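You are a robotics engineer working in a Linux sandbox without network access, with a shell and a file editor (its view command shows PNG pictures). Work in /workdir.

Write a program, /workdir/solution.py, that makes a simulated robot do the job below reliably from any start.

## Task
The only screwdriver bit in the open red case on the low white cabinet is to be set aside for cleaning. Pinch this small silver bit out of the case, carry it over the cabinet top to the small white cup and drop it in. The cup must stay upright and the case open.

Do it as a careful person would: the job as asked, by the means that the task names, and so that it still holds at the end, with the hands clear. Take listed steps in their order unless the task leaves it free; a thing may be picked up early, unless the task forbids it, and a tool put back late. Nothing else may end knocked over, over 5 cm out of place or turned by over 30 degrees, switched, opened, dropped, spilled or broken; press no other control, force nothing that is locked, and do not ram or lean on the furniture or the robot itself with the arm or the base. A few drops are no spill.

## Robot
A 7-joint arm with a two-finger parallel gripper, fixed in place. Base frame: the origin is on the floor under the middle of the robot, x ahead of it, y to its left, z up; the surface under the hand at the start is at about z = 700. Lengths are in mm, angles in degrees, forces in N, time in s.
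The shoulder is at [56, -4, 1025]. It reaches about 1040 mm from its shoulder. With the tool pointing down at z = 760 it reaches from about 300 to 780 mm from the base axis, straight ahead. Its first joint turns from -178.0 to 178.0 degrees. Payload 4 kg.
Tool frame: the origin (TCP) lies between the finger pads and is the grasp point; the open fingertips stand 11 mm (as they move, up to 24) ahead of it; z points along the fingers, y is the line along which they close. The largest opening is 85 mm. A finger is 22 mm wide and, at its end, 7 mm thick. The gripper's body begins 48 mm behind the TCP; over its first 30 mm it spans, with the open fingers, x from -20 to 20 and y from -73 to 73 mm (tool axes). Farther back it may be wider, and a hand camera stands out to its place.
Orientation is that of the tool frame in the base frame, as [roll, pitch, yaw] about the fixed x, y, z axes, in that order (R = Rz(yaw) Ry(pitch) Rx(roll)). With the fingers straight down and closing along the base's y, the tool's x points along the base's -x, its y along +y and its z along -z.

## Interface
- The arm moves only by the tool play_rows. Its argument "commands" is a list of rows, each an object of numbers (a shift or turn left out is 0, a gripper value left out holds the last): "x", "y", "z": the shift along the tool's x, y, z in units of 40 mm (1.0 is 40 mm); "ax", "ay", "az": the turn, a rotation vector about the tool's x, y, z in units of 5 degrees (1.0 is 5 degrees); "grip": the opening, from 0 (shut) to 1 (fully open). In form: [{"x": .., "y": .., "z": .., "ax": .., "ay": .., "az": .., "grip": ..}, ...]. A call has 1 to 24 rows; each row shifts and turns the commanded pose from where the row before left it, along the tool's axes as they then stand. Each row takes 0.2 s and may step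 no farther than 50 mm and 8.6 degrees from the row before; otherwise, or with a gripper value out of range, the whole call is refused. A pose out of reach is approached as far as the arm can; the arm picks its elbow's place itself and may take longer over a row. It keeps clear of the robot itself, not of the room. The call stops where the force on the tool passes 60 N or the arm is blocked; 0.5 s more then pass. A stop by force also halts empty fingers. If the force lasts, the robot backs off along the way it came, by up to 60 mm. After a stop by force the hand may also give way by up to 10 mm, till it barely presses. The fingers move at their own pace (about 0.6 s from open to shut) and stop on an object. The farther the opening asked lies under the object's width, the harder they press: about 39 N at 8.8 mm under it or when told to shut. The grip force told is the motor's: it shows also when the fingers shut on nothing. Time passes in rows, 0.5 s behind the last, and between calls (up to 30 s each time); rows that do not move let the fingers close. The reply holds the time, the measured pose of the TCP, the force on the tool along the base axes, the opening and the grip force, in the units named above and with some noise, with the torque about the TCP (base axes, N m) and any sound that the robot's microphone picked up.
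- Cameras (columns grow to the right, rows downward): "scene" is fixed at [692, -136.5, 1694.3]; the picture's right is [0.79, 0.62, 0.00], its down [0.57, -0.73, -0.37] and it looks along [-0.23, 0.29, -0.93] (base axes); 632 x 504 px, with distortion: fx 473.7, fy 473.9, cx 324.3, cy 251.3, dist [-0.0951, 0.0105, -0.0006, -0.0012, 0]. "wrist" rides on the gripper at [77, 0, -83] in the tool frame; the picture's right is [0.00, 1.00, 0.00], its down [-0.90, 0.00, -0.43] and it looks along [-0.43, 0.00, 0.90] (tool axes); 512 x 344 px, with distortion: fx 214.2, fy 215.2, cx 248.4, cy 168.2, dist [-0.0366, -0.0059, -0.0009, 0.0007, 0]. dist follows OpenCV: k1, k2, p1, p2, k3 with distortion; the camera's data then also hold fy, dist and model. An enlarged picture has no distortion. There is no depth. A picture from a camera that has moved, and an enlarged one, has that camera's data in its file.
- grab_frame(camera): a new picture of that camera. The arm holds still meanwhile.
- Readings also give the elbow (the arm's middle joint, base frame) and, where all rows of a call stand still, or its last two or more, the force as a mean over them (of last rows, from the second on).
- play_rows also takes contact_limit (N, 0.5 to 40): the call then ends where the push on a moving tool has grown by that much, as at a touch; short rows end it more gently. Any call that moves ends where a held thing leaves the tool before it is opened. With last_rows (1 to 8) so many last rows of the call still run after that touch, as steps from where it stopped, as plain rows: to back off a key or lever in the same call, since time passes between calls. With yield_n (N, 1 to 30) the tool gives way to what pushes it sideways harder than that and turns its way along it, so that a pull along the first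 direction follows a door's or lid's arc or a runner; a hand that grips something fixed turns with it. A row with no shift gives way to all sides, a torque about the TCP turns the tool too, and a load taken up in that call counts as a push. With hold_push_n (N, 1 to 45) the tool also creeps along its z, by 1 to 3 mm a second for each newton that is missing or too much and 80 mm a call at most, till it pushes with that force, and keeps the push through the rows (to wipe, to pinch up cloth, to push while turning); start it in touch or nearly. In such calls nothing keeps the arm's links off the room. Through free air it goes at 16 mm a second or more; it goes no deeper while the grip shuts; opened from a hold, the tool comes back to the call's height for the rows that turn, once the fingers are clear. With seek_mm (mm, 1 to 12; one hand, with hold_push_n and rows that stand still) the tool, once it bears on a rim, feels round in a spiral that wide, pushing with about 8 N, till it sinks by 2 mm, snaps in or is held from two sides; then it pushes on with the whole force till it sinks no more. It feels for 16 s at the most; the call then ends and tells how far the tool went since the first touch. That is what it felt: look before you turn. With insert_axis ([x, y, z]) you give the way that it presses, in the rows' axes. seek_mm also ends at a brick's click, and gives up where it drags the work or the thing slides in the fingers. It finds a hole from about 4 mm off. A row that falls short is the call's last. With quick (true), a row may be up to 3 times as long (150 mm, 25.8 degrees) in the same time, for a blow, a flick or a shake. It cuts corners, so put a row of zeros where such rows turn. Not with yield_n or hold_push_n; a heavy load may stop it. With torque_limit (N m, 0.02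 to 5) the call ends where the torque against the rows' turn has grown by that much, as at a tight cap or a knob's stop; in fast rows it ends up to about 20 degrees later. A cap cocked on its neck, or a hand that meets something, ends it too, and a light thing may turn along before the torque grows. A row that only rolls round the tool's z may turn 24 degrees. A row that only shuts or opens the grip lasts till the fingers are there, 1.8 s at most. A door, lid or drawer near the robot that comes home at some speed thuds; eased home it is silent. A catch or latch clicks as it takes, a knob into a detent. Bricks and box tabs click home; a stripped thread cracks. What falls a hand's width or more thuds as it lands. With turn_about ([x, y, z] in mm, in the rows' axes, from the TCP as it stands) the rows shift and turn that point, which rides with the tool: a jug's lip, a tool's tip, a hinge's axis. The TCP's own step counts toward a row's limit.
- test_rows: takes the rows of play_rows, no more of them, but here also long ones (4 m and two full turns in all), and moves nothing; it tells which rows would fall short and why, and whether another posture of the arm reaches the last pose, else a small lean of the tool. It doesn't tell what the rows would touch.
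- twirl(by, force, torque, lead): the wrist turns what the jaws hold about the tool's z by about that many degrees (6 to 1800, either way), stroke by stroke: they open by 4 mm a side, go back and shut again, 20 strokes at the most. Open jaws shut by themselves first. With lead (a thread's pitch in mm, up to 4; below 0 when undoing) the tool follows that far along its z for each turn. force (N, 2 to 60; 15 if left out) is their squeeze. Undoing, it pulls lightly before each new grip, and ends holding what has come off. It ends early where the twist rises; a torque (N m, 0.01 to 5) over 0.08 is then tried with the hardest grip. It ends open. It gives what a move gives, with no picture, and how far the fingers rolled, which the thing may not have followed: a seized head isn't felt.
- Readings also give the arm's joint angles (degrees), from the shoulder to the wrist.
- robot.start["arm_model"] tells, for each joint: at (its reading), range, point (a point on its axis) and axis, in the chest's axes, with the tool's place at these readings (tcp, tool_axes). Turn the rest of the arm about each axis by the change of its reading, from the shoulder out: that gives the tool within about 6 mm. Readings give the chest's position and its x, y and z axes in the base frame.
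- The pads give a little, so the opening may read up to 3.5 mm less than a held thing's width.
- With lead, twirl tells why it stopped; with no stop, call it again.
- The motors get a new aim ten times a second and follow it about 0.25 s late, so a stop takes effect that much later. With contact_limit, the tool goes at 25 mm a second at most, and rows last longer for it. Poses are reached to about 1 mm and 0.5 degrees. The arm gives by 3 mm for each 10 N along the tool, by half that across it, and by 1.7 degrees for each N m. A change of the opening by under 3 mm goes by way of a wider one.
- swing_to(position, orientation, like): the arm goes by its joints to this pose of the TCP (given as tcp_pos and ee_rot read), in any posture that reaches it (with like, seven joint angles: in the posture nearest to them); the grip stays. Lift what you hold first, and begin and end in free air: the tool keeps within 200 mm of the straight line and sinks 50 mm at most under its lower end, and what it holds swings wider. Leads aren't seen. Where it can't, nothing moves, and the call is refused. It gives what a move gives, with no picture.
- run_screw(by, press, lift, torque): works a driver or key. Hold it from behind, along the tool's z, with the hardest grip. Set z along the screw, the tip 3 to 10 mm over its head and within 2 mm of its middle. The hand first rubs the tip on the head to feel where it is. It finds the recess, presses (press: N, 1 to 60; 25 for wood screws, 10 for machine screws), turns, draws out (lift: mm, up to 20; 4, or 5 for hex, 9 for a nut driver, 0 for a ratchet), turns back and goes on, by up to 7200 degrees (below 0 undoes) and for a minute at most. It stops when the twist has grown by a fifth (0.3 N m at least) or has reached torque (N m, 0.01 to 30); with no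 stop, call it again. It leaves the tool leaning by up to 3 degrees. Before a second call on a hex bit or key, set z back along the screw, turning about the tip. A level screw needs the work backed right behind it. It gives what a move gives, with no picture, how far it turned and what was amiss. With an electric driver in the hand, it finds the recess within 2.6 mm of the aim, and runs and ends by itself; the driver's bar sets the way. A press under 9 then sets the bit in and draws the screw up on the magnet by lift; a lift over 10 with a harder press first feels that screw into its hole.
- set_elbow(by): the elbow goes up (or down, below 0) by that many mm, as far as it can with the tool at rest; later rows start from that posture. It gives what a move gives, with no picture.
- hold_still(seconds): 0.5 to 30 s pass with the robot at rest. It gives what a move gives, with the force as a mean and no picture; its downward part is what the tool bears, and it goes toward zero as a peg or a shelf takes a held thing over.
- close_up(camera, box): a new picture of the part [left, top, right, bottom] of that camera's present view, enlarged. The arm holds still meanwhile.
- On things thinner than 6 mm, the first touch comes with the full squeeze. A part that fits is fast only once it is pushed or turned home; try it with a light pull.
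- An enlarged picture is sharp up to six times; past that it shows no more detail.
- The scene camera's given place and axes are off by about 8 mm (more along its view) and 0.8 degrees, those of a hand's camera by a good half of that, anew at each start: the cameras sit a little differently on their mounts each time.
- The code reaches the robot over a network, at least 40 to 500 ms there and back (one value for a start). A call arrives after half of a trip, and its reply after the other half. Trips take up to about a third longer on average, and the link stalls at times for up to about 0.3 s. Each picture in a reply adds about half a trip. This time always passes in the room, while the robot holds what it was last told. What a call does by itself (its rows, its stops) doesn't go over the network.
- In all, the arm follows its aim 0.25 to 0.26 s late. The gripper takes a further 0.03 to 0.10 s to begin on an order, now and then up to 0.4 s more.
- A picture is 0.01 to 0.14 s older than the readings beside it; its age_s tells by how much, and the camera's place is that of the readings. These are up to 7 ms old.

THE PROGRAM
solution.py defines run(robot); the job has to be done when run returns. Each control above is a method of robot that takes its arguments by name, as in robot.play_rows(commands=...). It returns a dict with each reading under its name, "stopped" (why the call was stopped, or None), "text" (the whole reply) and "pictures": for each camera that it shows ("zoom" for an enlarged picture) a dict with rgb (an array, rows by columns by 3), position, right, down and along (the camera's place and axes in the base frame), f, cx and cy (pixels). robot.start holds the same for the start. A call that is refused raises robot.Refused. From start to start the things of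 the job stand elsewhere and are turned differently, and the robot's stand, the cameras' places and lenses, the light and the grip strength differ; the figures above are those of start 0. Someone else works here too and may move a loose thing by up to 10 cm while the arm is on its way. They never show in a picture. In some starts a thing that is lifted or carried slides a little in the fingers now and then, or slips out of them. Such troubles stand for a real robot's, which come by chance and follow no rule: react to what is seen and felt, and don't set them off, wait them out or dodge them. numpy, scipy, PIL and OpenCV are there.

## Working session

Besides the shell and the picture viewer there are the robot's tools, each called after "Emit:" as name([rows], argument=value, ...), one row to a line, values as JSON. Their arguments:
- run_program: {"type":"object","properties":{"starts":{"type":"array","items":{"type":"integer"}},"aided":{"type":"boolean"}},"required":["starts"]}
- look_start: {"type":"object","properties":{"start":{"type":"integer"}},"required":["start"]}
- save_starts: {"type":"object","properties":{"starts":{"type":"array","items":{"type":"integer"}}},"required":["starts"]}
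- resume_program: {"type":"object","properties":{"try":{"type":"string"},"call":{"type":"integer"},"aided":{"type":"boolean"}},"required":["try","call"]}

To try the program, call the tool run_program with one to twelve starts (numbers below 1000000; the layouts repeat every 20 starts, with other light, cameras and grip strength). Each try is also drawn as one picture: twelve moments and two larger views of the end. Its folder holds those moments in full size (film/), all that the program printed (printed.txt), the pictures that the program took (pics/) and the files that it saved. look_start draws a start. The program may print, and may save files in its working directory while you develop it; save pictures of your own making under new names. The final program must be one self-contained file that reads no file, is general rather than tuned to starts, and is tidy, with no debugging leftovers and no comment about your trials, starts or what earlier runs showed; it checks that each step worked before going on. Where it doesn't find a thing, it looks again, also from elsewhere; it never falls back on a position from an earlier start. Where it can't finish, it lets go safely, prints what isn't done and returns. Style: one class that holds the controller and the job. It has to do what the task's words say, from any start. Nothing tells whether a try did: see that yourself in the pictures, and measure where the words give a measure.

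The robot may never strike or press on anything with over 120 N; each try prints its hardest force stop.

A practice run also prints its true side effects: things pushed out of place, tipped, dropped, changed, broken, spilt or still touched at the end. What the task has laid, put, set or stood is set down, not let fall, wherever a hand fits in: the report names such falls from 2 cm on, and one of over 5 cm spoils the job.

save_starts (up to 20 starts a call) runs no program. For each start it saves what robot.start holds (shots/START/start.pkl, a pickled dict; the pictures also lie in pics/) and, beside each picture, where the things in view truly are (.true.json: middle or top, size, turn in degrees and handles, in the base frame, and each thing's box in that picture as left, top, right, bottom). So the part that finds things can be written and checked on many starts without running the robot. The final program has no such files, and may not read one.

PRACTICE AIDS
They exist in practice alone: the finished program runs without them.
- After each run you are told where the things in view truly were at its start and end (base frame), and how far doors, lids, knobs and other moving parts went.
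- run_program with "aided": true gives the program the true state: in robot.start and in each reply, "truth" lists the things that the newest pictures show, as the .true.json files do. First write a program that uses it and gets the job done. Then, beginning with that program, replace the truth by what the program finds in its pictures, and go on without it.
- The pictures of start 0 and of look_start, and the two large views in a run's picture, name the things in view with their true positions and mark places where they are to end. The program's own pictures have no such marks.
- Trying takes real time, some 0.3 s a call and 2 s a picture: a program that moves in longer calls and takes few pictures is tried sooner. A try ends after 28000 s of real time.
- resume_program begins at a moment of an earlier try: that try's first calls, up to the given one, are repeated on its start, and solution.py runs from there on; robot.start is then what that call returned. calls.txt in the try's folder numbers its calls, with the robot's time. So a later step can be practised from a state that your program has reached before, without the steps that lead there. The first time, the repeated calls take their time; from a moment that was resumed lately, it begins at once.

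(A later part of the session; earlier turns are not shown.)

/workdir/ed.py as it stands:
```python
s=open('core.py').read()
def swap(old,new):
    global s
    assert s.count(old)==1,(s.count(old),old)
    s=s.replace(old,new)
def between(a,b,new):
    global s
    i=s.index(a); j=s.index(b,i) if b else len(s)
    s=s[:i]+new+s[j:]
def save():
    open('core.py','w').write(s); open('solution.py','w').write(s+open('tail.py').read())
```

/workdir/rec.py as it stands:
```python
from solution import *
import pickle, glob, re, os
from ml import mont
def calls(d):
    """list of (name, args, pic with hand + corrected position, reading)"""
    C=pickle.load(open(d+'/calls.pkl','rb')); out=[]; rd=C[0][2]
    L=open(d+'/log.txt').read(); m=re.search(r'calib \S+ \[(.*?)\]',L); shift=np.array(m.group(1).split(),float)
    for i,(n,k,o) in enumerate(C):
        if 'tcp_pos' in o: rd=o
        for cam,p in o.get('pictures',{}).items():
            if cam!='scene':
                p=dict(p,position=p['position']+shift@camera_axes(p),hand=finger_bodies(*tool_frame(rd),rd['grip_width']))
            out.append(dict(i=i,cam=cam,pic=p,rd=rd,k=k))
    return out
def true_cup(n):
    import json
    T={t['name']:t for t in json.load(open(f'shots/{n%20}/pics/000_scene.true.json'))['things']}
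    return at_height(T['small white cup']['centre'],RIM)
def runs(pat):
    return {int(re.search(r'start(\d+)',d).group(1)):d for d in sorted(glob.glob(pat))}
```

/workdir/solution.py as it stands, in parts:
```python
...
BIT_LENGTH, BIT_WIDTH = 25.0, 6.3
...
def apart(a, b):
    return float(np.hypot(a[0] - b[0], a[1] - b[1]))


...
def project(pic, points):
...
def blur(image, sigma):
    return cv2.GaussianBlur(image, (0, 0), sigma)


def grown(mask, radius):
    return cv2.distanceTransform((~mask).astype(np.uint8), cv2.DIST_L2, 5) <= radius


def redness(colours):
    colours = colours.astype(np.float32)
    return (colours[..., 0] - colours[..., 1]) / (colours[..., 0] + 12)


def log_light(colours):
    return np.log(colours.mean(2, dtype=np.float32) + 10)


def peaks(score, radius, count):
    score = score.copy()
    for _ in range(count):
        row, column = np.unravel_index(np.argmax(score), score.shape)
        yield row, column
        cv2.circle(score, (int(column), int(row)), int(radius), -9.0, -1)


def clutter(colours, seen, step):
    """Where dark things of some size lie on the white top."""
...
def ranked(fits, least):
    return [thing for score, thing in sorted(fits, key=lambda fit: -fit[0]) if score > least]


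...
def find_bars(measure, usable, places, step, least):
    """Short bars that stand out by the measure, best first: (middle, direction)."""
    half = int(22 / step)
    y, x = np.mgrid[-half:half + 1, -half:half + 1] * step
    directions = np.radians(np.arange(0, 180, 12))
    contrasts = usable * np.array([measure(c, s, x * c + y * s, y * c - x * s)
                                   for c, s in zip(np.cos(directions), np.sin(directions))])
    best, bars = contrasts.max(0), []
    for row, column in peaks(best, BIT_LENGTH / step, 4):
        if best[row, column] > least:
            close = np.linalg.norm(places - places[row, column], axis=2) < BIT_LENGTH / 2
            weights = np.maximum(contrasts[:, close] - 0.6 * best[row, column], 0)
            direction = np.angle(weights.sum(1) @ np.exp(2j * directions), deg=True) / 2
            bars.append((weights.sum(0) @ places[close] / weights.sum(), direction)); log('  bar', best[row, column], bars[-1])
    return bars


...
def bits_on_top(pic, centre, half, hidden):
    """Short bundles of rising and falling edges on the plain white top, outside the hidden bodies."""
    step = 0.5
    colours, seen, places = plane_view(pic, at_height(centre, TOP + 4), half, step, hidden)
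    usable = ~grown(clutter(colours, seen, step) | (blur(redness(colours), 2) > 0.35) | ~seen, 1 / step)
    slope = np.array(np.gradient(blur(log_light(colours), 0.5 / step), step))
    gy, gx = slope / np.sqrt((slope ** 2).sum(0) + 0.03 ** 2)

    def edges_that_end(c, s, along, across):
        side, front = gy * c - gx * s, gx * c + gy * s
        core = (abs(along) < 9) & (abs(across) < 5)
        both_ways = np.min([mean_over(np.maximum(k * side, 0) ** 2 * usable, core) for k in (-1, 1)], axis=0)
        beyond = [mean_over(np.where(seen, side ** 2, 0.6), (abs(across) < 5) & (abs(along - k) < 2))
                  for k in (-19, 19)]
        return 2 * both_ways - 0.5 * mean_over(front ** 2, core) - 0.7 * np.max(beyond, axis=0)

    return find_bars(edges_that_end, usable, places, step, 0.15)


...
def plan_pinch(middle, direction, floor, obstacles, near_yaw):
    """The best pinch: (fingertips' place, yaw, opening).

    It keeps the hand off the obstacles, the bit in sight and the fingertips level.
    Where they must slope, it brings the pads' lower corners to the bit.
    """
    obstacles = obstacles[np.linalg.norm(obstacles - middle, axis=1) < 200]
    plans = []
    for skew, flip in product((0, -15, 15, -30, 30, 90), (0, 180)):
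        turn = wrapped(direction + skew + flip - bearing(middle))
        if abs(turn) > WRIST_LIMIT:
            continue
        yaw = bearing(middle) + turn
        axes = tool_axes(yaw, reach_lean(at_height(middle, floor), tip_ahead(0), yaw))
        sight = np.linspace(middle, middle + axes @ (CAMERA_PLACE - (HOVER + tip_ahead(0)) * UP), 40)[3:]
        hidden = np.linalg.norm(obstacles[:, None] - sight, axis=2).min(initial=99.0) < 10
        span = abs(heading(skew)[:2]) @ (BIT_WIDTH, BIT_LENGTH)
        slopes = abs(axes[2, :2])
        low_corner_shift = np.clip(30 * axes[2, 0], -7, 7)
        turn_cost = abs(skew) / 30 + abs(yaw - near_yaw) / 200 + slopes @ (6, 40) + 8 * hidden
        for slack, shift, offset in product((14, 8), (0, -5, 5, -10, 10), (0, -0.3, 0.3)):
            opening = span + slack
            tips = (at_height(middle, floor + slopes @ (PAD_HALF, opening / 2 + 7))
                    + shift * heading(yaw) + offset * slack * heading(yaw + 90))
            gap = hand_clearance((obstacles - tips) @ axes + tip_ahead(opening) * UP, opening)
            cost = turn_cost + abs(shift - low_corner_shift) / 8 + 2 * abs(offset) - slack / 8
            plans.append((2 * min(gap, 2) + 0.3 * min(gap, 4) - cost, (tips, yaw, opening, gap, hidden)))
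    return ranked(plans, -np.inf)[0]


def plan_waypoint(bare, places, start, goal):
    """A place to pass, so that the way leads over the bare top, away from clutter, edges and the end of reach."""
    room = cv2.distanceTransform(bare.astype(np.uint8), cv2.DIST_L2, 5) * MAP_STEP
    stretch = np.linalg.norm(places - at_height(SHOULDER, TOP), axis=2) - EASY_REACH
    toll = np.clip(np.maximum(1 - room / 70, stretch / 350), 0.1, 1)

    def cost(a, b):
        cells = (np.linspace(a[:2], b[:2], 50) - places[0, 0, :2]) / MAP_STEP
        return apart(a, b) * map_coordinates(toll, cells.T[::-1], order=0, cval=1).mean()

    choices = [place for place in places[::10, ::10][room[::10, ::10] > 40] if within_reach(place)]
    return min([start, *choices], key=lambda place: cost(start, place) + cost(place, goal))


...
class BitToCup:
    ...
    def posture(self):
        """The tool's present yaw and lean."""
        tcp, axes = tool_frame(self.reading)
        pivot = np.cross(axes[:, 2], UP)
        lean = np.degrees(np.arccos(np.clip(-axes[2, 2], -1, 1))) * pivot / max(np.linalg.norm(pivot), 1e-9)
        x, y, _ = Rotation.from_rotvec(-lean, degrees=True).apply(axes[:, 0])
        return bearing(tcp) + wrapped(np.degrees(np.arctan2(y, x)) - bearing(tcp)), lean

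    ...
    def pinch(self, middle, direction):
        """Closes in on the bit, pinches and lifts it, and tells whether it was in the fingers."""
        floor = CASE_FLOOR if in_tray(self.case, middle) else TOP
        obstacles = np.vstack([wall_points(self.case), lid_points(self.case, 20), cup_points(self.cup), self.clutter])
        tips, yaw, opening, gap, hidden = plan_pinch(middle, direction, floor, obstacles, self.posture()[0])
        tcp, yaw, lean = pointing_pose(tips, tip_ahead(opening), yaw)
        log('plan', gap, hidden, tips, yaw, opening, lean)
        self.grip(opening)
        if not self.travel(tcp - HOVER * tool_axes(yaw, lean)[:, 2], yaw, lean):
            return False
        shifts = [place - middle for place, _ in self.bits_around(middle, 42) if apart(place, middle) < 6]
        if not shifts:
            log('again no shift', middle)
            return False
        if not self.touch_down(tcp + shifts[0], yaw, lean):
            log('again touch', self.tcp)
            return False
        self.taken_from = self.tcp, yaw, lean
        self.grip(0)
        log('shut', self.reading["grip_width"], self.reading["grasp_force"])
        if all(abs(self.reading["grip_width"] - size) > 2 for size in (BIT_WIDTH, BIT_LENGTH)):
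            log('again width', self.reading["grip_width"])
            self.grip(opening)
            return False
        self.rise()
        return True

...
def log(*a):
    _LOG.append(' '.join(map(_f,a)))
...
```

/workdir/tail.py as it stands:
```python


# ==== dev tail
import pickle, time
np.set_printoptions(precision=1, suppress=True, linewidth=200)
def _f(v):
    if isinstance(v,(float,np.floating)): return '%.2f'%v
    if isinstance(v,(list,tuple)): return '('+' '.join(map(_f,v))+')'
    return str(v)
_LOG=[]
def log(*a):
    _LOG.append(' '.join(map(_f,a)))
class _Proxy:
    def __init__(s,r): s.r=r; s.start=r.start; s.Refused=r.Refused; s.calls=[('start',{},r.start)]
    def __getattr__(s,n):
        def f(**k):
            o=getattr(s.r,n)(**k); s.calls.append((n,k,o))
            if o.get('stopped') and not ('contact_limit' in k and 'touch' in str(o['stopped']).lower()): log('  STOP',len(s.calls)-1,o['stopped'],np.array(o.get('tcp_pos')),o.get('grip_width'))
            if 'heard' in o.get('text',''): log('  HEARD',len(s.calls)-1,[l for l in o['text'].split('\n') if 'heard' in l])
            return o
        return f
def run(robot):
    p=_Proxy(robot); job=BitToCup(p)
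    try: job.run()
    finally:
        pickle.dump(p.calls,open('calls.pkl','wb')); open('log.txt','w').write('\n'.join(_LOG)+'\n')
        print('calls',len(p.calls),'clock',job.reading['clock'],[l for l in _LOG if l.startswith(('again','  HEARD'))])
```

View /workdir/v/a.png

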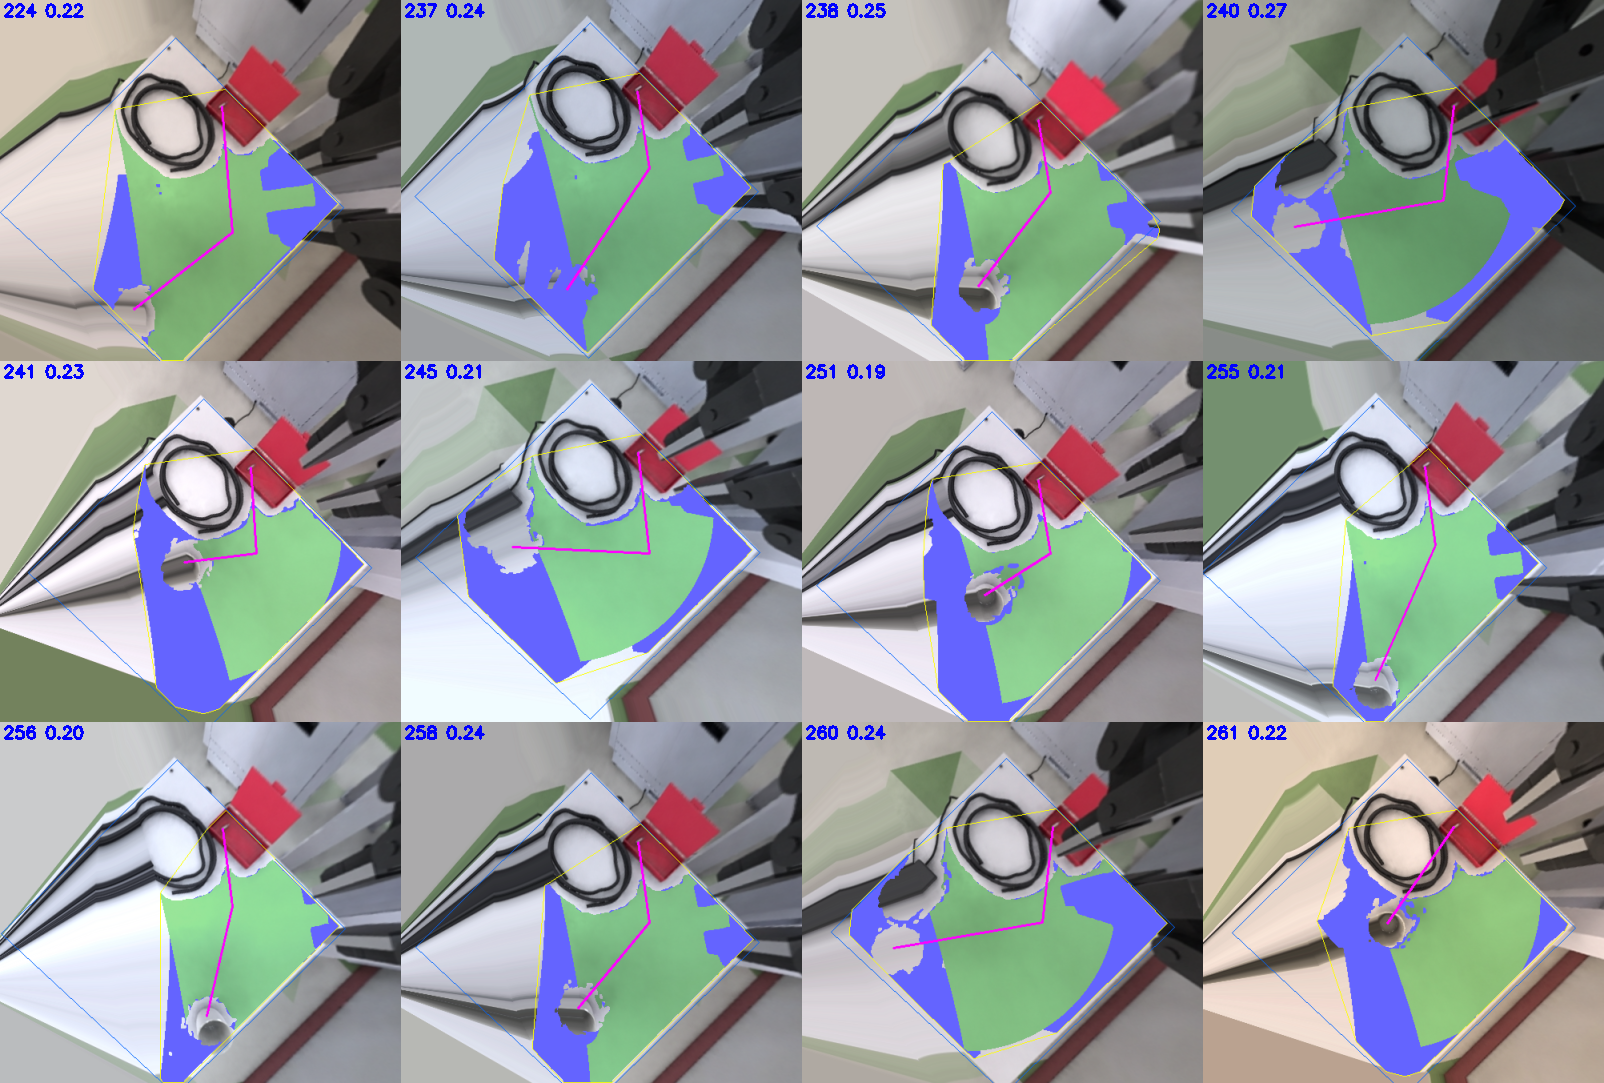

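```bash
cd /workdir && cat > e1.py <<'EOF'
from ed import *
import ed
swap('''    usable = ~grown(clutter(colours, seen, step) | (blur(redness(colours), 2) > 0.35) | ~seen, 1 / step)
    slope = np.array(np.gradient(blur(log_light(colours), 0.5 / step), step))
    gy, gx = slope / np.sqrt((slope ** 2).sum(0) + 0.03 ** 2)
''','''    dark = clutter(colours, seen, step)
    usable = ~grown(dark | (blur(redness(colours), 2) > 0.35) | ~seen, 1 / step)
    slope = np.array(np.gradient(blur(log_light(colours), 0.5 / step), step)) * ~grown(dark, 1.5 / step)
    gy, gx = slope / np.sqrt((slope ** 2).sum(0) + 0.03 ** 2)
''')
swap('peaks(best, BIT_LENGTH / step, 4)','peaks(best, BIT_LENGTH / step, 6)')
swap('''    return min([start, *choices], key=''','''    return min(choices or [start], key=''')
swap('''    """The best pinch: (fingertips' place, yaw, opening).
''','''    """The pinches for which there is room, best first: (fingertips' place, yaw, opening).
''')
swap('''            plans.append((2 * min(gap, 2) + 0.3 * min(gap, 4) - cost, (tips, yaw, opening, gap, hidden)))
    return ranked(plans, -np.inf)[0]
''','''            if gap > -3:
                plans.append((2 * min(gap, 2) + 0.3 * min(gap, 4) - cost, (tips, yaw, opening, gap, hidden)))
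    return ranked(plans, -np.inf)
''')
swap('''        tips, yaw, opening, gap, hidden = plan_pinch(middle, direction, floor, obstacles, self.posture()[0])
''','''        plans = plan_pinch(middle, direction, floor, obstacles, self.posture()[0])
        if not plans:
            log('no room', middle)
            return False
        tips, yaw, opening, gap, hidden = plans[0]
''')
save()
EOF
python3 e1.py && cat > t21.py <<'EOF'
# regression: old and new bits_on_top on recorded pictures of dropped bits
from rec import *
import solution as S, sys
from multiprocessing import Pool
src=open('core_v3.py').read()+"\ndef log(*a): pass\n"; O=type(S)('o'); exec(src,O.__dict__)
def work(d):
    C=pickle.load(open(d+'/calls.pkl','rb')); res=[]
    for c in calls(d):
        if c['cam']!='zoom': continue
        T={t['name']:t for t in C[c['i']][2].get('truth',[])}
        if 'driver bit' not in T: continue
        p=np.array(T['driver bit']['centre'],float)
        if abs(p[2]-703)>1.5 or c['rd']['grip_width']<8 and c['rd']['grip_width']>2: continue
        px=project(c['pic'],p); h,w=c['pic']['rgb'].shape[:2]
        if not(0<px[0]<w and 0<px[1]<h): continue
        line=f"{d[5:]} {c['i']} z{c['rd']['tcp_pos'][2]:.0f} "
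        for M in (O,S):
            out=[]; M.log=lambda *a: out.append(a)
            M.bits_on_top(c['pic'],p,45,[])
            B=[(float(a[1]),a[2]) for a in out]
            line+=f" | {[(round(s,2),round(apart(b[0],p),1),round(b[1])) for s,b in B if apart(b[0],p)<8]} {[round(s,2) for s,b in B if apart(b[0],p)>=8]}"
        res.append(line)
    return res[:5]
for r in Pool(4).map(work,sorted(glob.glob('runs/01[126]_*'))):
    if r: print('\n'.join(r))
EOF
python3 t21.py
```

```text
011_start144 28 z890  | [(0.53, 2.9, -79)] [] | [(0.53, 2.9, -79)] []
011_start144 32 z775  | [(0.56, 1.7, -83)] [] | [(0.56, 1.7, -83)] []
011_start148 28 z889  | [(0.6, 1.3, -36)] [] | [(0.6, 1.3, -36)] []
011_start148 32 z775  | [(0.58, 1.6, -35)] [] | [(0.58, 1.6, -35)] []
011_start150 28 z887  | [(0.49, 1.7, -73)] [0.52, 0.17] | [(0.49, 0.9, -63)] [0.54, 0.17]
011_start150 32 z774  | [(0.48, 3.0, -70)] [] | [(0.48, 2.9, -69)] []
011_start152 30 z854  | [(0.49, 2.0, -4)] [0.2] | [(0.49, 2.0, -4)] [0.2]
011_start152 33 z853  | [(0.7, 2.7, -8)] [0.22, 0.2] | [(0.7, 2.7, -8)] [0.22, 0.2]
011_start152 38 z890  | [(0.51, 0.7, -16)] [0.23] | [(0.51, 0.7, -16)] [0.23]
011_start152 47 z890  | [(0.61, 2.9, -12)] [0.47, 0.28] | [(0.61, 2.9, -12)] [0.47, 0.28]
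011_start152 51 z775  | [(0.53, 0.6, -8)] [0.17] | [(0.53, 0.6, -8)] [0.17]
011_start154 30 z854  | [] [0.33, 0.15] | [] [0.33, 0.15]
011_start154 33 z852  | [(0.6, 1.6, -62)] [0.31, 0.24] | [(0.6, 1.6, -62)] [0.31, 0.24]
011_start154 38 z889  | [(0.41, 4.9, -52)] [0.2] | [(0.41, 4.9, -52)] [0.2]
011_start154 47 z889  | [(0.64, 1.0, -61)] [0.46, 0.4, 0.31] | [(0.64, 1.0, -61)] [0.46, 0.4, 0.31]
011_start154 51 z775  | [(0.45, 0.6, -58)] [] | [(0.45, 0.6, -58)] []
011_start158 29 z886  | [(0.41, 1.2, -8)] [] | [(0.41, 1.2, -8)] []
011_start158 33 z773  | [(0.44, 0.2, -5)] [] | [(0.44, 0.2, -5)] []
011_start159 28 z889  | [(0.65, 3.5, -15)] [] | [(0.65, 3.5, -15)] []
011_start159 32 z776  | [(0.45, 1.7, -21)] [] | [(0.45, 1.7, -21)] []
011_start165 28 z883  | [(0.56, 0.9, -29)] [] | [(0.56, 0.9, -29)] []
011_start165 32 z773  | [(0.61, 0.6, -32)] [] | [(0.61, 0.6, -32)] []
012_start170 46 z853  | [(0.42, 2.6, -8)] [0.21] | [(0.42, 2.6, -8)] [0.21]
012_start170 49 z852  | [(0.62, 3.7, -9)] [0.29, 0.19, 0.16] | [(0.62, 3.7, -9)] [0.29, 0.19, 0.16]
012_start170 54 z889  | [(0.53, 3.7, -15)] [0.28, 0.2] | [(0.53, 3.7, -15)] [0.28, 0.2]
012_start170 63 z888  | [(0.57, 2.9, -15)] [0.48] | [(0.57, 2.9, -15)] [0.48]
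012_start170 67 z775  | [(0.5, 1.6, -13)] [] | [(0.5, 1.6, -13)] []
012_start172 28 z885  | [(0.57, 1.2, -9)] [] | [(0.57, 1.2, -9)] []
012_start172 32 z774  | [(0.44, 1.5, -8)] [] | [(0.44, 1.5, -8)] []
012_start172 45 z888  | [(0.45, 0.2, 18)] [] | [(0.45, 0.2, 18)] []
012_start172 49 z773  | [(0.51, 0.3, 17)] [] | [(0.51, 0.3, 17)] []
012_start173 45 z889  | [(0.5, 3.0, 3)] [] | [(0.5, 3.0, 3)] []
012_start173 49 z774  | [(0.59, 2.7, 4)] [] | [(0.59, 2.7, 4)] []
012_start174 28 z886  | [(0.33, 4.3, 13)] [] | [(0.33, 4.3, 13)] []
012_start174 32 z774  | [(0.41, 3.2, 25)] [] | [(0.41, 3.2, 25)] []
012_start174 44 z888  | [(0.51, 1.3, -36)] [] | [(0.51, 1.3, -36)] []
012_start174 48 z775  | [(0.66, 2.4, -35)] [] | [(0.66, 2.4, -35)] []
012_start175 28 z887  | [(0.68, 1.1, -24)] [] | [(0.68, 1.1, -24)] []
012_start175 32 z778  | [(0.56, 1.3, -30)] [] | [(0.56, 1.3, -30)] []
012_start175 44 z888  | [(0.55, 1.0, -4)] [] | [(0.55, 1.0, -4)] []
012_start175 48 z774  | [(0.46, 0.6, -2)] [] | [(0.46, 0.6, -2)] []
012_start176 28 z885  | [(0.47, 0.7, -80)] [] | [(0.47, 0.9, -76)] []
012_start176 32 z775  | [(0.46, 3.1, -78)] [] | [(0.46, 3.0, -76)] []
012_start177 45 z888  | [(0.48, 2.7, 1)] [] | [(0.48, 2.7, 1)] []
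012_start177 49 z776  | [(0.43, 1.2, 3)] [] | [(0.43, 1.2, 3)] []
012_start178 44 z885  | [(0.56, 1.2, -33)] [] | [(0.56, 1.2, -33)] []
012_start178 48 z771  | [(0.53, 2.6, -37)] [] | [(0.53, 2.6, -37)] []
012_start179 44 z884  | [(0.52, 0.2, 53)] [] | [(0.52, 0.2, 53)] []
012_start179 53 z777  | [(0.61, 2.2, 45)] [] | [(0.61, 2.2, 45)] []
012_start179 60 z889  | [(0.52, 2.5, 55)] [] | [(0.52, 2.5, 55)] []
012_start179 64 z775  | [(0.57, 1.5, 51)] [] | [(0.57, 1.5, 51)] []
012_start179 68 z884  | [(0.62, 0.7, 53)] [] | [(0.62, 0.7, 53)] []
012_start180 28 z884  | [(0.56, 3.0, -37)] [0.55] | [(0.56, 3.0, -37)] [0.55]
012_start180 32 z776  | [(0.52, 3.5, -40)] [0.62] | [(0.52, 3.6, -37)] [0.62]
012_start180 45 z888  | [(0.69, 2.7, -4)] [] | [(0.69, 2.7, -4)] []
012_start180 49 z774  | [(0.54, 1.9, -3)] [] | [(0.54, 1.9, -3)] []
012_start181 46 z889  | [(0.58, 1.9, -24)] [] | [(0.58, 1.9, -24)] []
012_start181 50 z774  | [(0.68, 3.4, -25)] [] | [(0.68, 3.4, -25)] []
016_start224 28 z888  | [(0.59, 3.8, -30)] [] | [(0.59, 3.8, -30)] []
016_start224 32 z775  | [(0.57, 3.1, -30)] [] | [(0.57, 3.1, -30)] []
016_start224 44 z889  | [(0.67, 4.3, -51)] [] | [(0.67, 4.3, -51)] []
016_start224 48 z775  | [(0.58, 2.8, -51)] [] | [(0.58, 2.8, -51)] []
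016_start237 28 z882  | [(0.57, 2.5, -36)] [] | [(0.57, 2.5, -36)] []
016_start237 32 z778  | [(0.66, 3.4, -33)] [] | [(0.66, 3.4, -33)] []
016_start237 47 z852  | [(0.42, 7.3, 40)] [] | [(0.42, 7.3, 40)] []
016_start237 55 z890  | [(0.53, 2.9, 48)] [] | [(0.53, 2.9, 48)] []
016_start237 59 z775  | [(0.56, 0.6, 45)] [] | [(0.56, 0.6, 45)] []
016_start238 28 z884  | [(0.44, 0.9, 4)] [] | [(0.44, 0.9, 4)] []
016_start238 32 z775  | [(0.43, 0.2, 4)] [] | [(0.43, 0.2, 4)] []
016_start238 44 z887  | [(0.47, 1.3, -13)] [] | [(0.47, 1.3, -13)] []
016_start238 48 z777  | [(0.48, 0.7, -13)] [] | [(0.48, 0.7, -13)] []
016_start240 28 z885  | [(0.6, 1.3, -18)] [] | [(0.6, 1.3, -18)] []
016_start240 32 z778  | [(0.6, 1.5, -14)] [] | [(0.6, 1.5, -14)] []
016_start241 28 z882  | [(0.65, 3.5, 22)] [] | [(0.65, 3.5, 22)] []
016_start241 32 z776  | [(0.56, 2.5, 19)] [] | [(0.56, 2.5, 19)] []
016_start241 44 z886  | [(0.51, 2.4, 22)] [0.31] | [(0.51, 2.4, 22)] [0.31]
016_start241 48 z776  | [(0.61, 2.7, 19)] [] | [(0.61, 2.7, 19)] []
016_start245 28 z886  | [] [] | [(0.39, 6.3, -41)] [0.2]
016_start245 34 z886  | [] [] | [] [0.16]
016_start245 37 z883  | [] [] | [] []
016_start245 40 z890  | [] [] | [(0.28, 4.1, -39)] [0.22]
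016_start245 43 z880  | [] [] | [] []
016_start251 38 z891  | [(0.5, 1.7, 45)] [0.25] | [(0.5, 1.7, 45)] [0.25]
016_start251 42 z775  | [(0.46, 1.8, 42)] [] | [(0.46, 1.8, 42)] []
016_start251 56 z854  | [] [0.15] | [] [0.15]
016_start251 59 z853  | [(0.4, 0.2, -81)] [] | [(0.4, 0.2, -81)] []
016_start251 64 z889  | [] [0.24, 0.17] | [] [0.24, 0.17]
016_start255 28 z887  | [(0.58, 2.7, -43)] [0.41, 0.34] | [(0.58, 2.7, -43)] [0.41, 0.34]
016_start255 32 z776  | [(0.59, 2.8, -42)] [0.21] | [(0.59, 2.8, -42)] [0.21]
016_start255 44 z888  | [(0.58, 1.8, 11)] [] | [(0.58, 1.8, 11)] []
016_start255 48 z775  | [(0.53, 1.6, 10)] [] | [(0.53, 1.6, 10)] []
016_start256 29 z886  | [(0.61, 3.1, -52)] [] | [(0.61, 3.1, -52)] []
016_start256 33 z775  | [(0.54, 3.0, -50)] [] | [(0.54, 3.0, -50)] []
016_start258 28 z881  | [(0.59, 1.3, -21)] [] | [(0.59, 1.3, -21)] []
016_start258 32 z775  | [(0.58, 2.0, -21)] [] | [(0.58, 2.0, -21)] []
016_start258 43 z851  | [] [0.28, 0.19] | [] [0.28, 0.19]
016_start258 54 z890  | [(0.62, 2.2, 86)] [] | [(0.62, 2.2, 86)] []
016_start258 58 z775  | [(0.56, 2.1, 82)] [] | [(0.56, 2.1, 82)] []
016_start260 28 z885  | [(0.23, 2.6, 28)] [] | [(0.23, 1.7, 34)] [0.26]
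016_start260 32 z774  | [] [] | [] []
016_start260 39 z883  | [(0.16, 3.6, 26)] [0.18] | [(0.18, 3.6, 37)] [0.18]
016_start260 42 z882  | [(0.33, 1.4, 28)] [] | [(0.35, 2.1, 33)] []
016_start260 46 z775  | [] [] | [(0.15, 4.5, 38)] []
016_start261 29 z892  | [] [] | [] [0.19, 0.15]
016_start261 35 z886  | [] [] | [(0.24, 6.5, 78)] []
016_start261 38 z889  | [] [] | [] []
016_start261 41 z886  | [] [] | [] []
016_start261 44 z878  | [] [] | [(0.15, 7.8, 62)] []
```

```bash
cd /workdir && sed -i 's| \* ~grown(dark, 1.5 / step)| * ~grown(dark, 1 / step)|' core.py && cat core.py tail.py > solution.py && python3 t21.py | grep -E "245|260|261" ; grep -n SLIPS runs/016_start260/* 2>/dev/null | head -3; (cat core.py tail.py h_slip.py; echo "SLIPS=lambda rng:[rng.uniform(170,400),rng.uniform(0.1,0.8)]") > solution.py
```

```text
016_start245 28 z886  | [] [] | [(0.41, 6.0, -40)] [0.21]
016_start245 34 z886  | [] [] | [] [0.17]
016_start245 37 z883  | [] [] | [] []
016_start245 40 z890  | [] [] | [(0.28, 4.1, -39)] [0.23]
016_start245 43 z880  | [] [] | [] []
016_start260 28 z885  | [(0.23, 2.6, 28)] [] | [(0.29, 1.5, 30)] [0.25]
016_start260 32 z774  | [] [] | [(0.21, 4.7, 34)] []
016_start260 39 z883  | [(0.16, 3.6, 26)] [0.18] | [(0.22, 3.1, 35)] [0.18]
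016_start260 42 z882  | [(0.33, 1.4, 28)] [] | [(0.41, 1.0, 34)] []
016_start260 46 z775  | [] [] | [(0.23, 4.5, 41)] []
016_start261 29 z892  | [] [] | [] [0.2, 0.16]
016_start261 35 z886  | [] [] | [(0.26, 7.2, 89)] [0.15]
016_start261 38 z889  | [] [] | [] []
016_start261 41 z886  | [] [] | [] []
016_start261 44 z878  | [] [] | [(0.2, 6.7, 63)] []
runs/016_start260/solution.py:877:    slips=list(SLIPS(rng))
runs/016_start260/solution.py:897:SLIPS=lambda rng:[rng.uniform(170,400),rng.uniform(0.1,0.8)]
```

Emit:
run_program(starts=[260,245,261,262,263,266,269,270], aided=true)

```text
start 260: the program ran to its end; ended at 192 s after 100 calls; force stops 0; side effects: none; picture: runs/017_start260/film.png
truly, at the start (base frame, mm): driver bit middle [809.0, -37.0, 707.0], turned -124.0 degrees; small white cup middle [410.0, 266.0, 739.0], turned 106.0 degrees
truly, at the end (base frame, mm): driver bit middle [404.0, 259.0, 711.0], turned -38.0 degrees; small white cup middle [410.0, 266.0, 739.0], turned 106.0 degrees; power brick middle [453.0, 117.0, 715.0], turned -135.0 degrees; coiled cable middle [677.0, 6.0, 708.0]
truly, parts that move: bit case lid turns from 0 (shut) to 120 (open) degrees: 120 at the start, 120 to 120 on the way, 120 at the end
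SLIP at [788.4  87.4 842.9]
SLIP at [612.9 221.4 844.2]
Done: the bit lies in the cup.
calls 101 clock 192.2 ['again carry [788.4  87.4 842.9]', 'TRUTH driver bit [807.  55. 703.] -73.00 90', 'again carry [805.2  57.2 725.2]', 'TRUTH driver bit [806.  58. 703.] -75.00 90', 'TRUTH driver bit [404. 259. 711.] -38.00 90']

start 245: the program ran to its end; ended at 138 s after 67 calls; force stops 0; side effects: none; picture: runs/017_start245/film.png
truly, at the start (base frame, mm): driver bit middle [774.0, -72.0, 707.0], turned -124.0 degrees; small white cup middle [460.0, 164.0, 739.0], turned 48.0 degrees; coiled cable middle [642.0, -30.0, 708.0]; drive cable middle [542.0, -152.0, 608.0]; power brick middle [418.0, 81.0, 715.0], turned -135.0 degrees; thin lead middle [479.0, -91.0, 582.0]
truly, at the end (base frame, mm): driver bit middle [464.0, 165.0, 711.0], turned -91.0 degrees; small white cup middle [460.0, 164.0, 739.0], turned 48.0 degrees; power brick middle [418.0, 81.0, 715.0], turned -135.0 degrees; coiled cable middle [642.0, -30.0, 708.0]; bit case middle [804.0, -42.0, 710.0], turned -135.0 degrees; thin lead middle [479.0, -91.0, 582.0]; drive cable middle [542.0, -152.0, 608.0]; bit case lid middle [843.0, -81.0, 752.0], turned to 120.0 degrees (shut 0.0, open 120.0)
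truly, parts that move: bit case lid turns from 0 (shut) to 120 (open) degrees: 120 at the start, 120 to 120 on the way, 120 at the end
SLIP at [785.6  43.6 841.6]
SLIP at [783.1  82.7 842.4]
Done: the bit lies in the cup.
calls 68 clock 137.7 ['again carry [785.6  43.6 841.6]', 'TRUTH driver bit [774.  29. 703.] 128.00 0', 'again carry [783.1  82.7 842.4]', 'TRUTH driver bit [785.  71. 703.] 171.00 0', 'TRUTH driver bit [464. 165. 711.] -91.00 0']

start 261: the program ran to its end; ended at 118 s after 67 calls; force stops 0; side effects: none; picture: runs/017_start261/film.png
truly, at the start (base frame, mm): driver bit middle [809.0, -37.0, 707.0], turned -124.0 degrees; small white cup middle [642.0, 204.0, 739.0], turned 109.0 degrees
truly, at the end (base frame, mm): driver bit middle [632.0, 206.0, 711.0], turned -80.0 degrees; small white cup middle [642.0, 204.0, 739.0], turned 109.0 degrees; coiled cable middle [677.0, 6.0, 708.0]; bit case middle [839.0, -6.0, 710.0], turned -135.0 degrees; power brick middle [453.0, 117.0, 715.0], turned -135.0 degrees; bit case lid middle [879.0, -45.0, 752.0], turned to 120.0 degrees (shut 0.0, open 120.0)
truly, parts that move: bit case lid turns from 0 (shut) to 120 (open) degrees: 120 at the start, 120 to 120 on the way, 120 at the end
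SLIP at [825.8 108.3 843.4]
SLIP at [805.8  64.  803.7]
Done: the bit lies in the cup.
calls 68 clock 117.8 ['again carry [825.8 108.3 843.4]', 'TRUTH driver bit [819.  63. 703.] -123.00 0', 'again carry [805.8  64.  803.7]', 'TRUTH driver bit [808.  64. 703.] -109.00 0', 'TRUTH driver bit [632. 206. 711.] -80.00 0']

start 262: the program ran to its end; ended at 134 s after 83 calls; force stops 0; side effects: none; picture: runs/017_start262/film.png
truly, at the start (base frame, mm): driver bit middle [739.0, -37.0, 707.0], turned -124.0 degrees; small white cup middle [575.0, 235.0, 739.0], turned 160.0 degrees; power brick middle [382.0, 117.0, 715.0], turned -135.0 degrees
truly, at the end (base frame, mm): driver bit middle [577.0, 236.0, 711.0], turned -93.0 degrees; small white cup middle [575.0, 235.0, 739.0], turned 160.0 degrees; coiled cable middle [606.0, 6.0, 708.0]; power brick middle [382.0, 117.0, 715.0], turned -135.0 degrees; bit case middle [768.0, -7.0, 710.0], turned -135.0 degrees; bit case lid middle [808.0, -47.0, 752.0], turned to 120.0 degrees (shut 0.0, open 120.0)
truly, parts that move: bit case lid turns from 0 (shut) to 120 (open) degrees: 120 at the start, 120 to 120 on the way, 120 at the end
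SLIP at [757.7 152.8 844.2]
SLIP at [762.7 126.8 842.7]
Done: the bit lies in the cup.
calls 84 clock 133.6 ['again carry [757.7 152.8 844.2]', 'TRUTH driver bit [758. 109. 712.] -98.00 90', 'again width 8.40', 'again carry [762.7 126.8 842.7]', 'TRUTH driver bit [780. 112. 703.] -112.00 0', 'TRUTH driver bit [577. 236. 711.] -93.00 0']

start 263: the program ran to its end; ended at 99 s after 68 calls; force stops 0; side effects: none; picture: runs/017_start263/film.png
truly, at the start (base frame, mm): driver bit middle [739.0, -37.0, 707.0], turned -124.0 degrees; small white cup middle [558.0, 271.0, 739.0], turned -33.0 degrees; power brick middle [382.0, 117.0, 715.0], turned -135.0 degrees
truly, at the end (base frame, mm): driver bit middle [559.0, 271.0, 711.0], turned -91.0 degrees; small white cup middle [558.0, 271.0, 739.0], turned -33.0 degrees; coiled cable middle [606.0, 6.0, 708.0]; power brick middle [382.0, 117.0, 715.0], turned -135.0 degrees; bit case middle [768.0, -7.0, 710.0], turned -135.0 degrees; bit case lid middle [807.0, -47.0, 752.0], turned to 120.0 degrees (shut 0.0, open 120.0)
truly, parts that move: bit case lid turns from 0 (shut) to 120 (open) degrees: 120 at the start, 120 to 120 on the way, 120 at the end
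SLIP at [685.2 200.9 845.3]
SLIP at [695.3 196.7 802.7]
Done: the bit lies in the cup.
calls 69 clock 98.8 ['again carry [685.2 200.9 845.3]', 'TRUTH driver bit [697. 196. 703.] -99.00 0', 'again carry [695.3 196.7 802.7]', 'TRUTH driver bit [559. 271. 711.] -91.00 0']

start 266: the program ran to its end; ended at 94 s after 51 calls; force stops 0; side effects: none; picture: runs/017_start266/film.png
truly, at the start (base frame, mm): driver bit middle [739.0, -37.0, 707.0], turned -124.0 degrees; small white cup middle [588.0, 262.0, 739.0], turned -124.0 degrees; power brick middle [382.0, 117.0, 715.0], turned -135.0 degrees
truly, at the end (base frame, mm): driver bit middle [591.0, 262.0, 711.0], turned -91.0 degrees; small white cup middle [588.0, 262.0, 739.0], turned -124.0 degrees; coiled cable middle [606.0, 6.0, 708.0]; power brick middle [382.0, 117.0, 715.0], turned -135.0 degrees; bit case middle [768.0, -7.0, 710.0], turned -135.0 degrees; bit case lid middle [808.0, -46.0, 752.0], turned to 120.0 degrees (shut 0.0, open 120.0)
truly, parts that move: bit case lid turns from 0 (shut) to 120 (open) degrees: 120 at the start, 120 to 120 on the way, 120 at the end
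SLIP at [660.  226.7 845. ]
SLIP at [587.5 262.  789. ]
Done: the bit lies in the cup.
calls 52 clock 93.4 ['again carry [660.  226.7 845. ]', 'TRUTH driver bit [702. 209. 703.] -80.00 0', 'TRUTH driver bit [591. 262. 711.] -91.00 0']

start 269: the program ran to its end; ended at 97 s after 48 calls; force stops 0; side effects: none; picture: runs/017_start269/film.png
truly, at the start (base frame, mm): driver bit middle [739.0, -37.0, 707.0], turned -124.0 degrees; small white cup middle [596.0, 271.0, 739.0], turned 126.0 degrees
truly, at the end (base frame, mm): driver bit middle [602.0, 272.0, 711.0], turned -99.0 degrees; small white cup middle [596.0, 271.0, 739.0], turned 126.0 degrees; coiled cable middle [606.0, 6.0, 708.0]; bit case middle [768.0, -7.0, 710.0], turned -135.0 degrees; power brick middle [382.0, 117.0, 715.0], turned -135.0 degrees; bit case lid middle [807.0, -47.0, 752.0], turned to 120.0 degrees (shut 0.0, open 120.0)
truly, parts that move: bit case lid turns from 0 (shut) to 120 (open) degrees: 120 at the start, 120 to 120 on the way, 120 at the end
SLIP at [760.4 159.8 845.3]
SLIP at [596.4 270.6 819.4]
Done: the bit lies in the cup.
calls 49 clock 96.5 ['again carry [760.4 159.8 845.3]', 'TRUTH driver bit [751. 141. 703.] -83.00 180', 'TRUTH driver bit [602. 272. 711.] -99.00 90']

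start 270: the program ran to its end; ended at 169 s after 86 calls; force stops 0; side effects: none; picture: runs/017_start270/film.png
truly, at the start (base frame, mm): driver bit middle [739.0, -37.0, 707.0], turned -124.0 degrees; small white cup middle [525.0, 231.0, 739.0], turned 97.0 degrees; power brick middle [382.0, 117.0, 715.0], turned -135.0 degrees
truly, at the end (base frame, mm): driver bit middle [534.0, 230.0, 711.0], turned -95.0 degrees; small white cup middle [525.0, 231.0, 739.0], turned 97.0 degrees; power brick middle [382.0, 117.0, 715.0], turned -135.0 degrees; coiled cable middle [606.0, 6.0, 708.0]; bit case middle [768.0, -6.0, 710.0], turned -135.0 degrees; bit case lid middle [808.0, -46.0, 752.0], turned to 120.0 degrees (shut 0.0, open 120.0)
truly, parts that move: bit case lid turns from 0 (shut) to 120 (open) degrees: 120 at the start, 120 to 120 on the way, 120 at the end
SLIP at [759.4  74.  844.1]
SLIP at [722.6 191.3 845.2]
Done: the bit lies in the cup.
calls 87 clock 168.7 ['again carry [759.4  74.  844.1]', 'TRUTH driver bit [728.  39. 703.] -56.00 90', 'again touch [737.2  43.4 729.5]', 'again carry [722.6 191.3 845.2]', 'TRUTH driver bit [794. 184. 703.] 122.00 0', 'TRUTH driver bit [534. 230. 711.] -95.00 0']
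```

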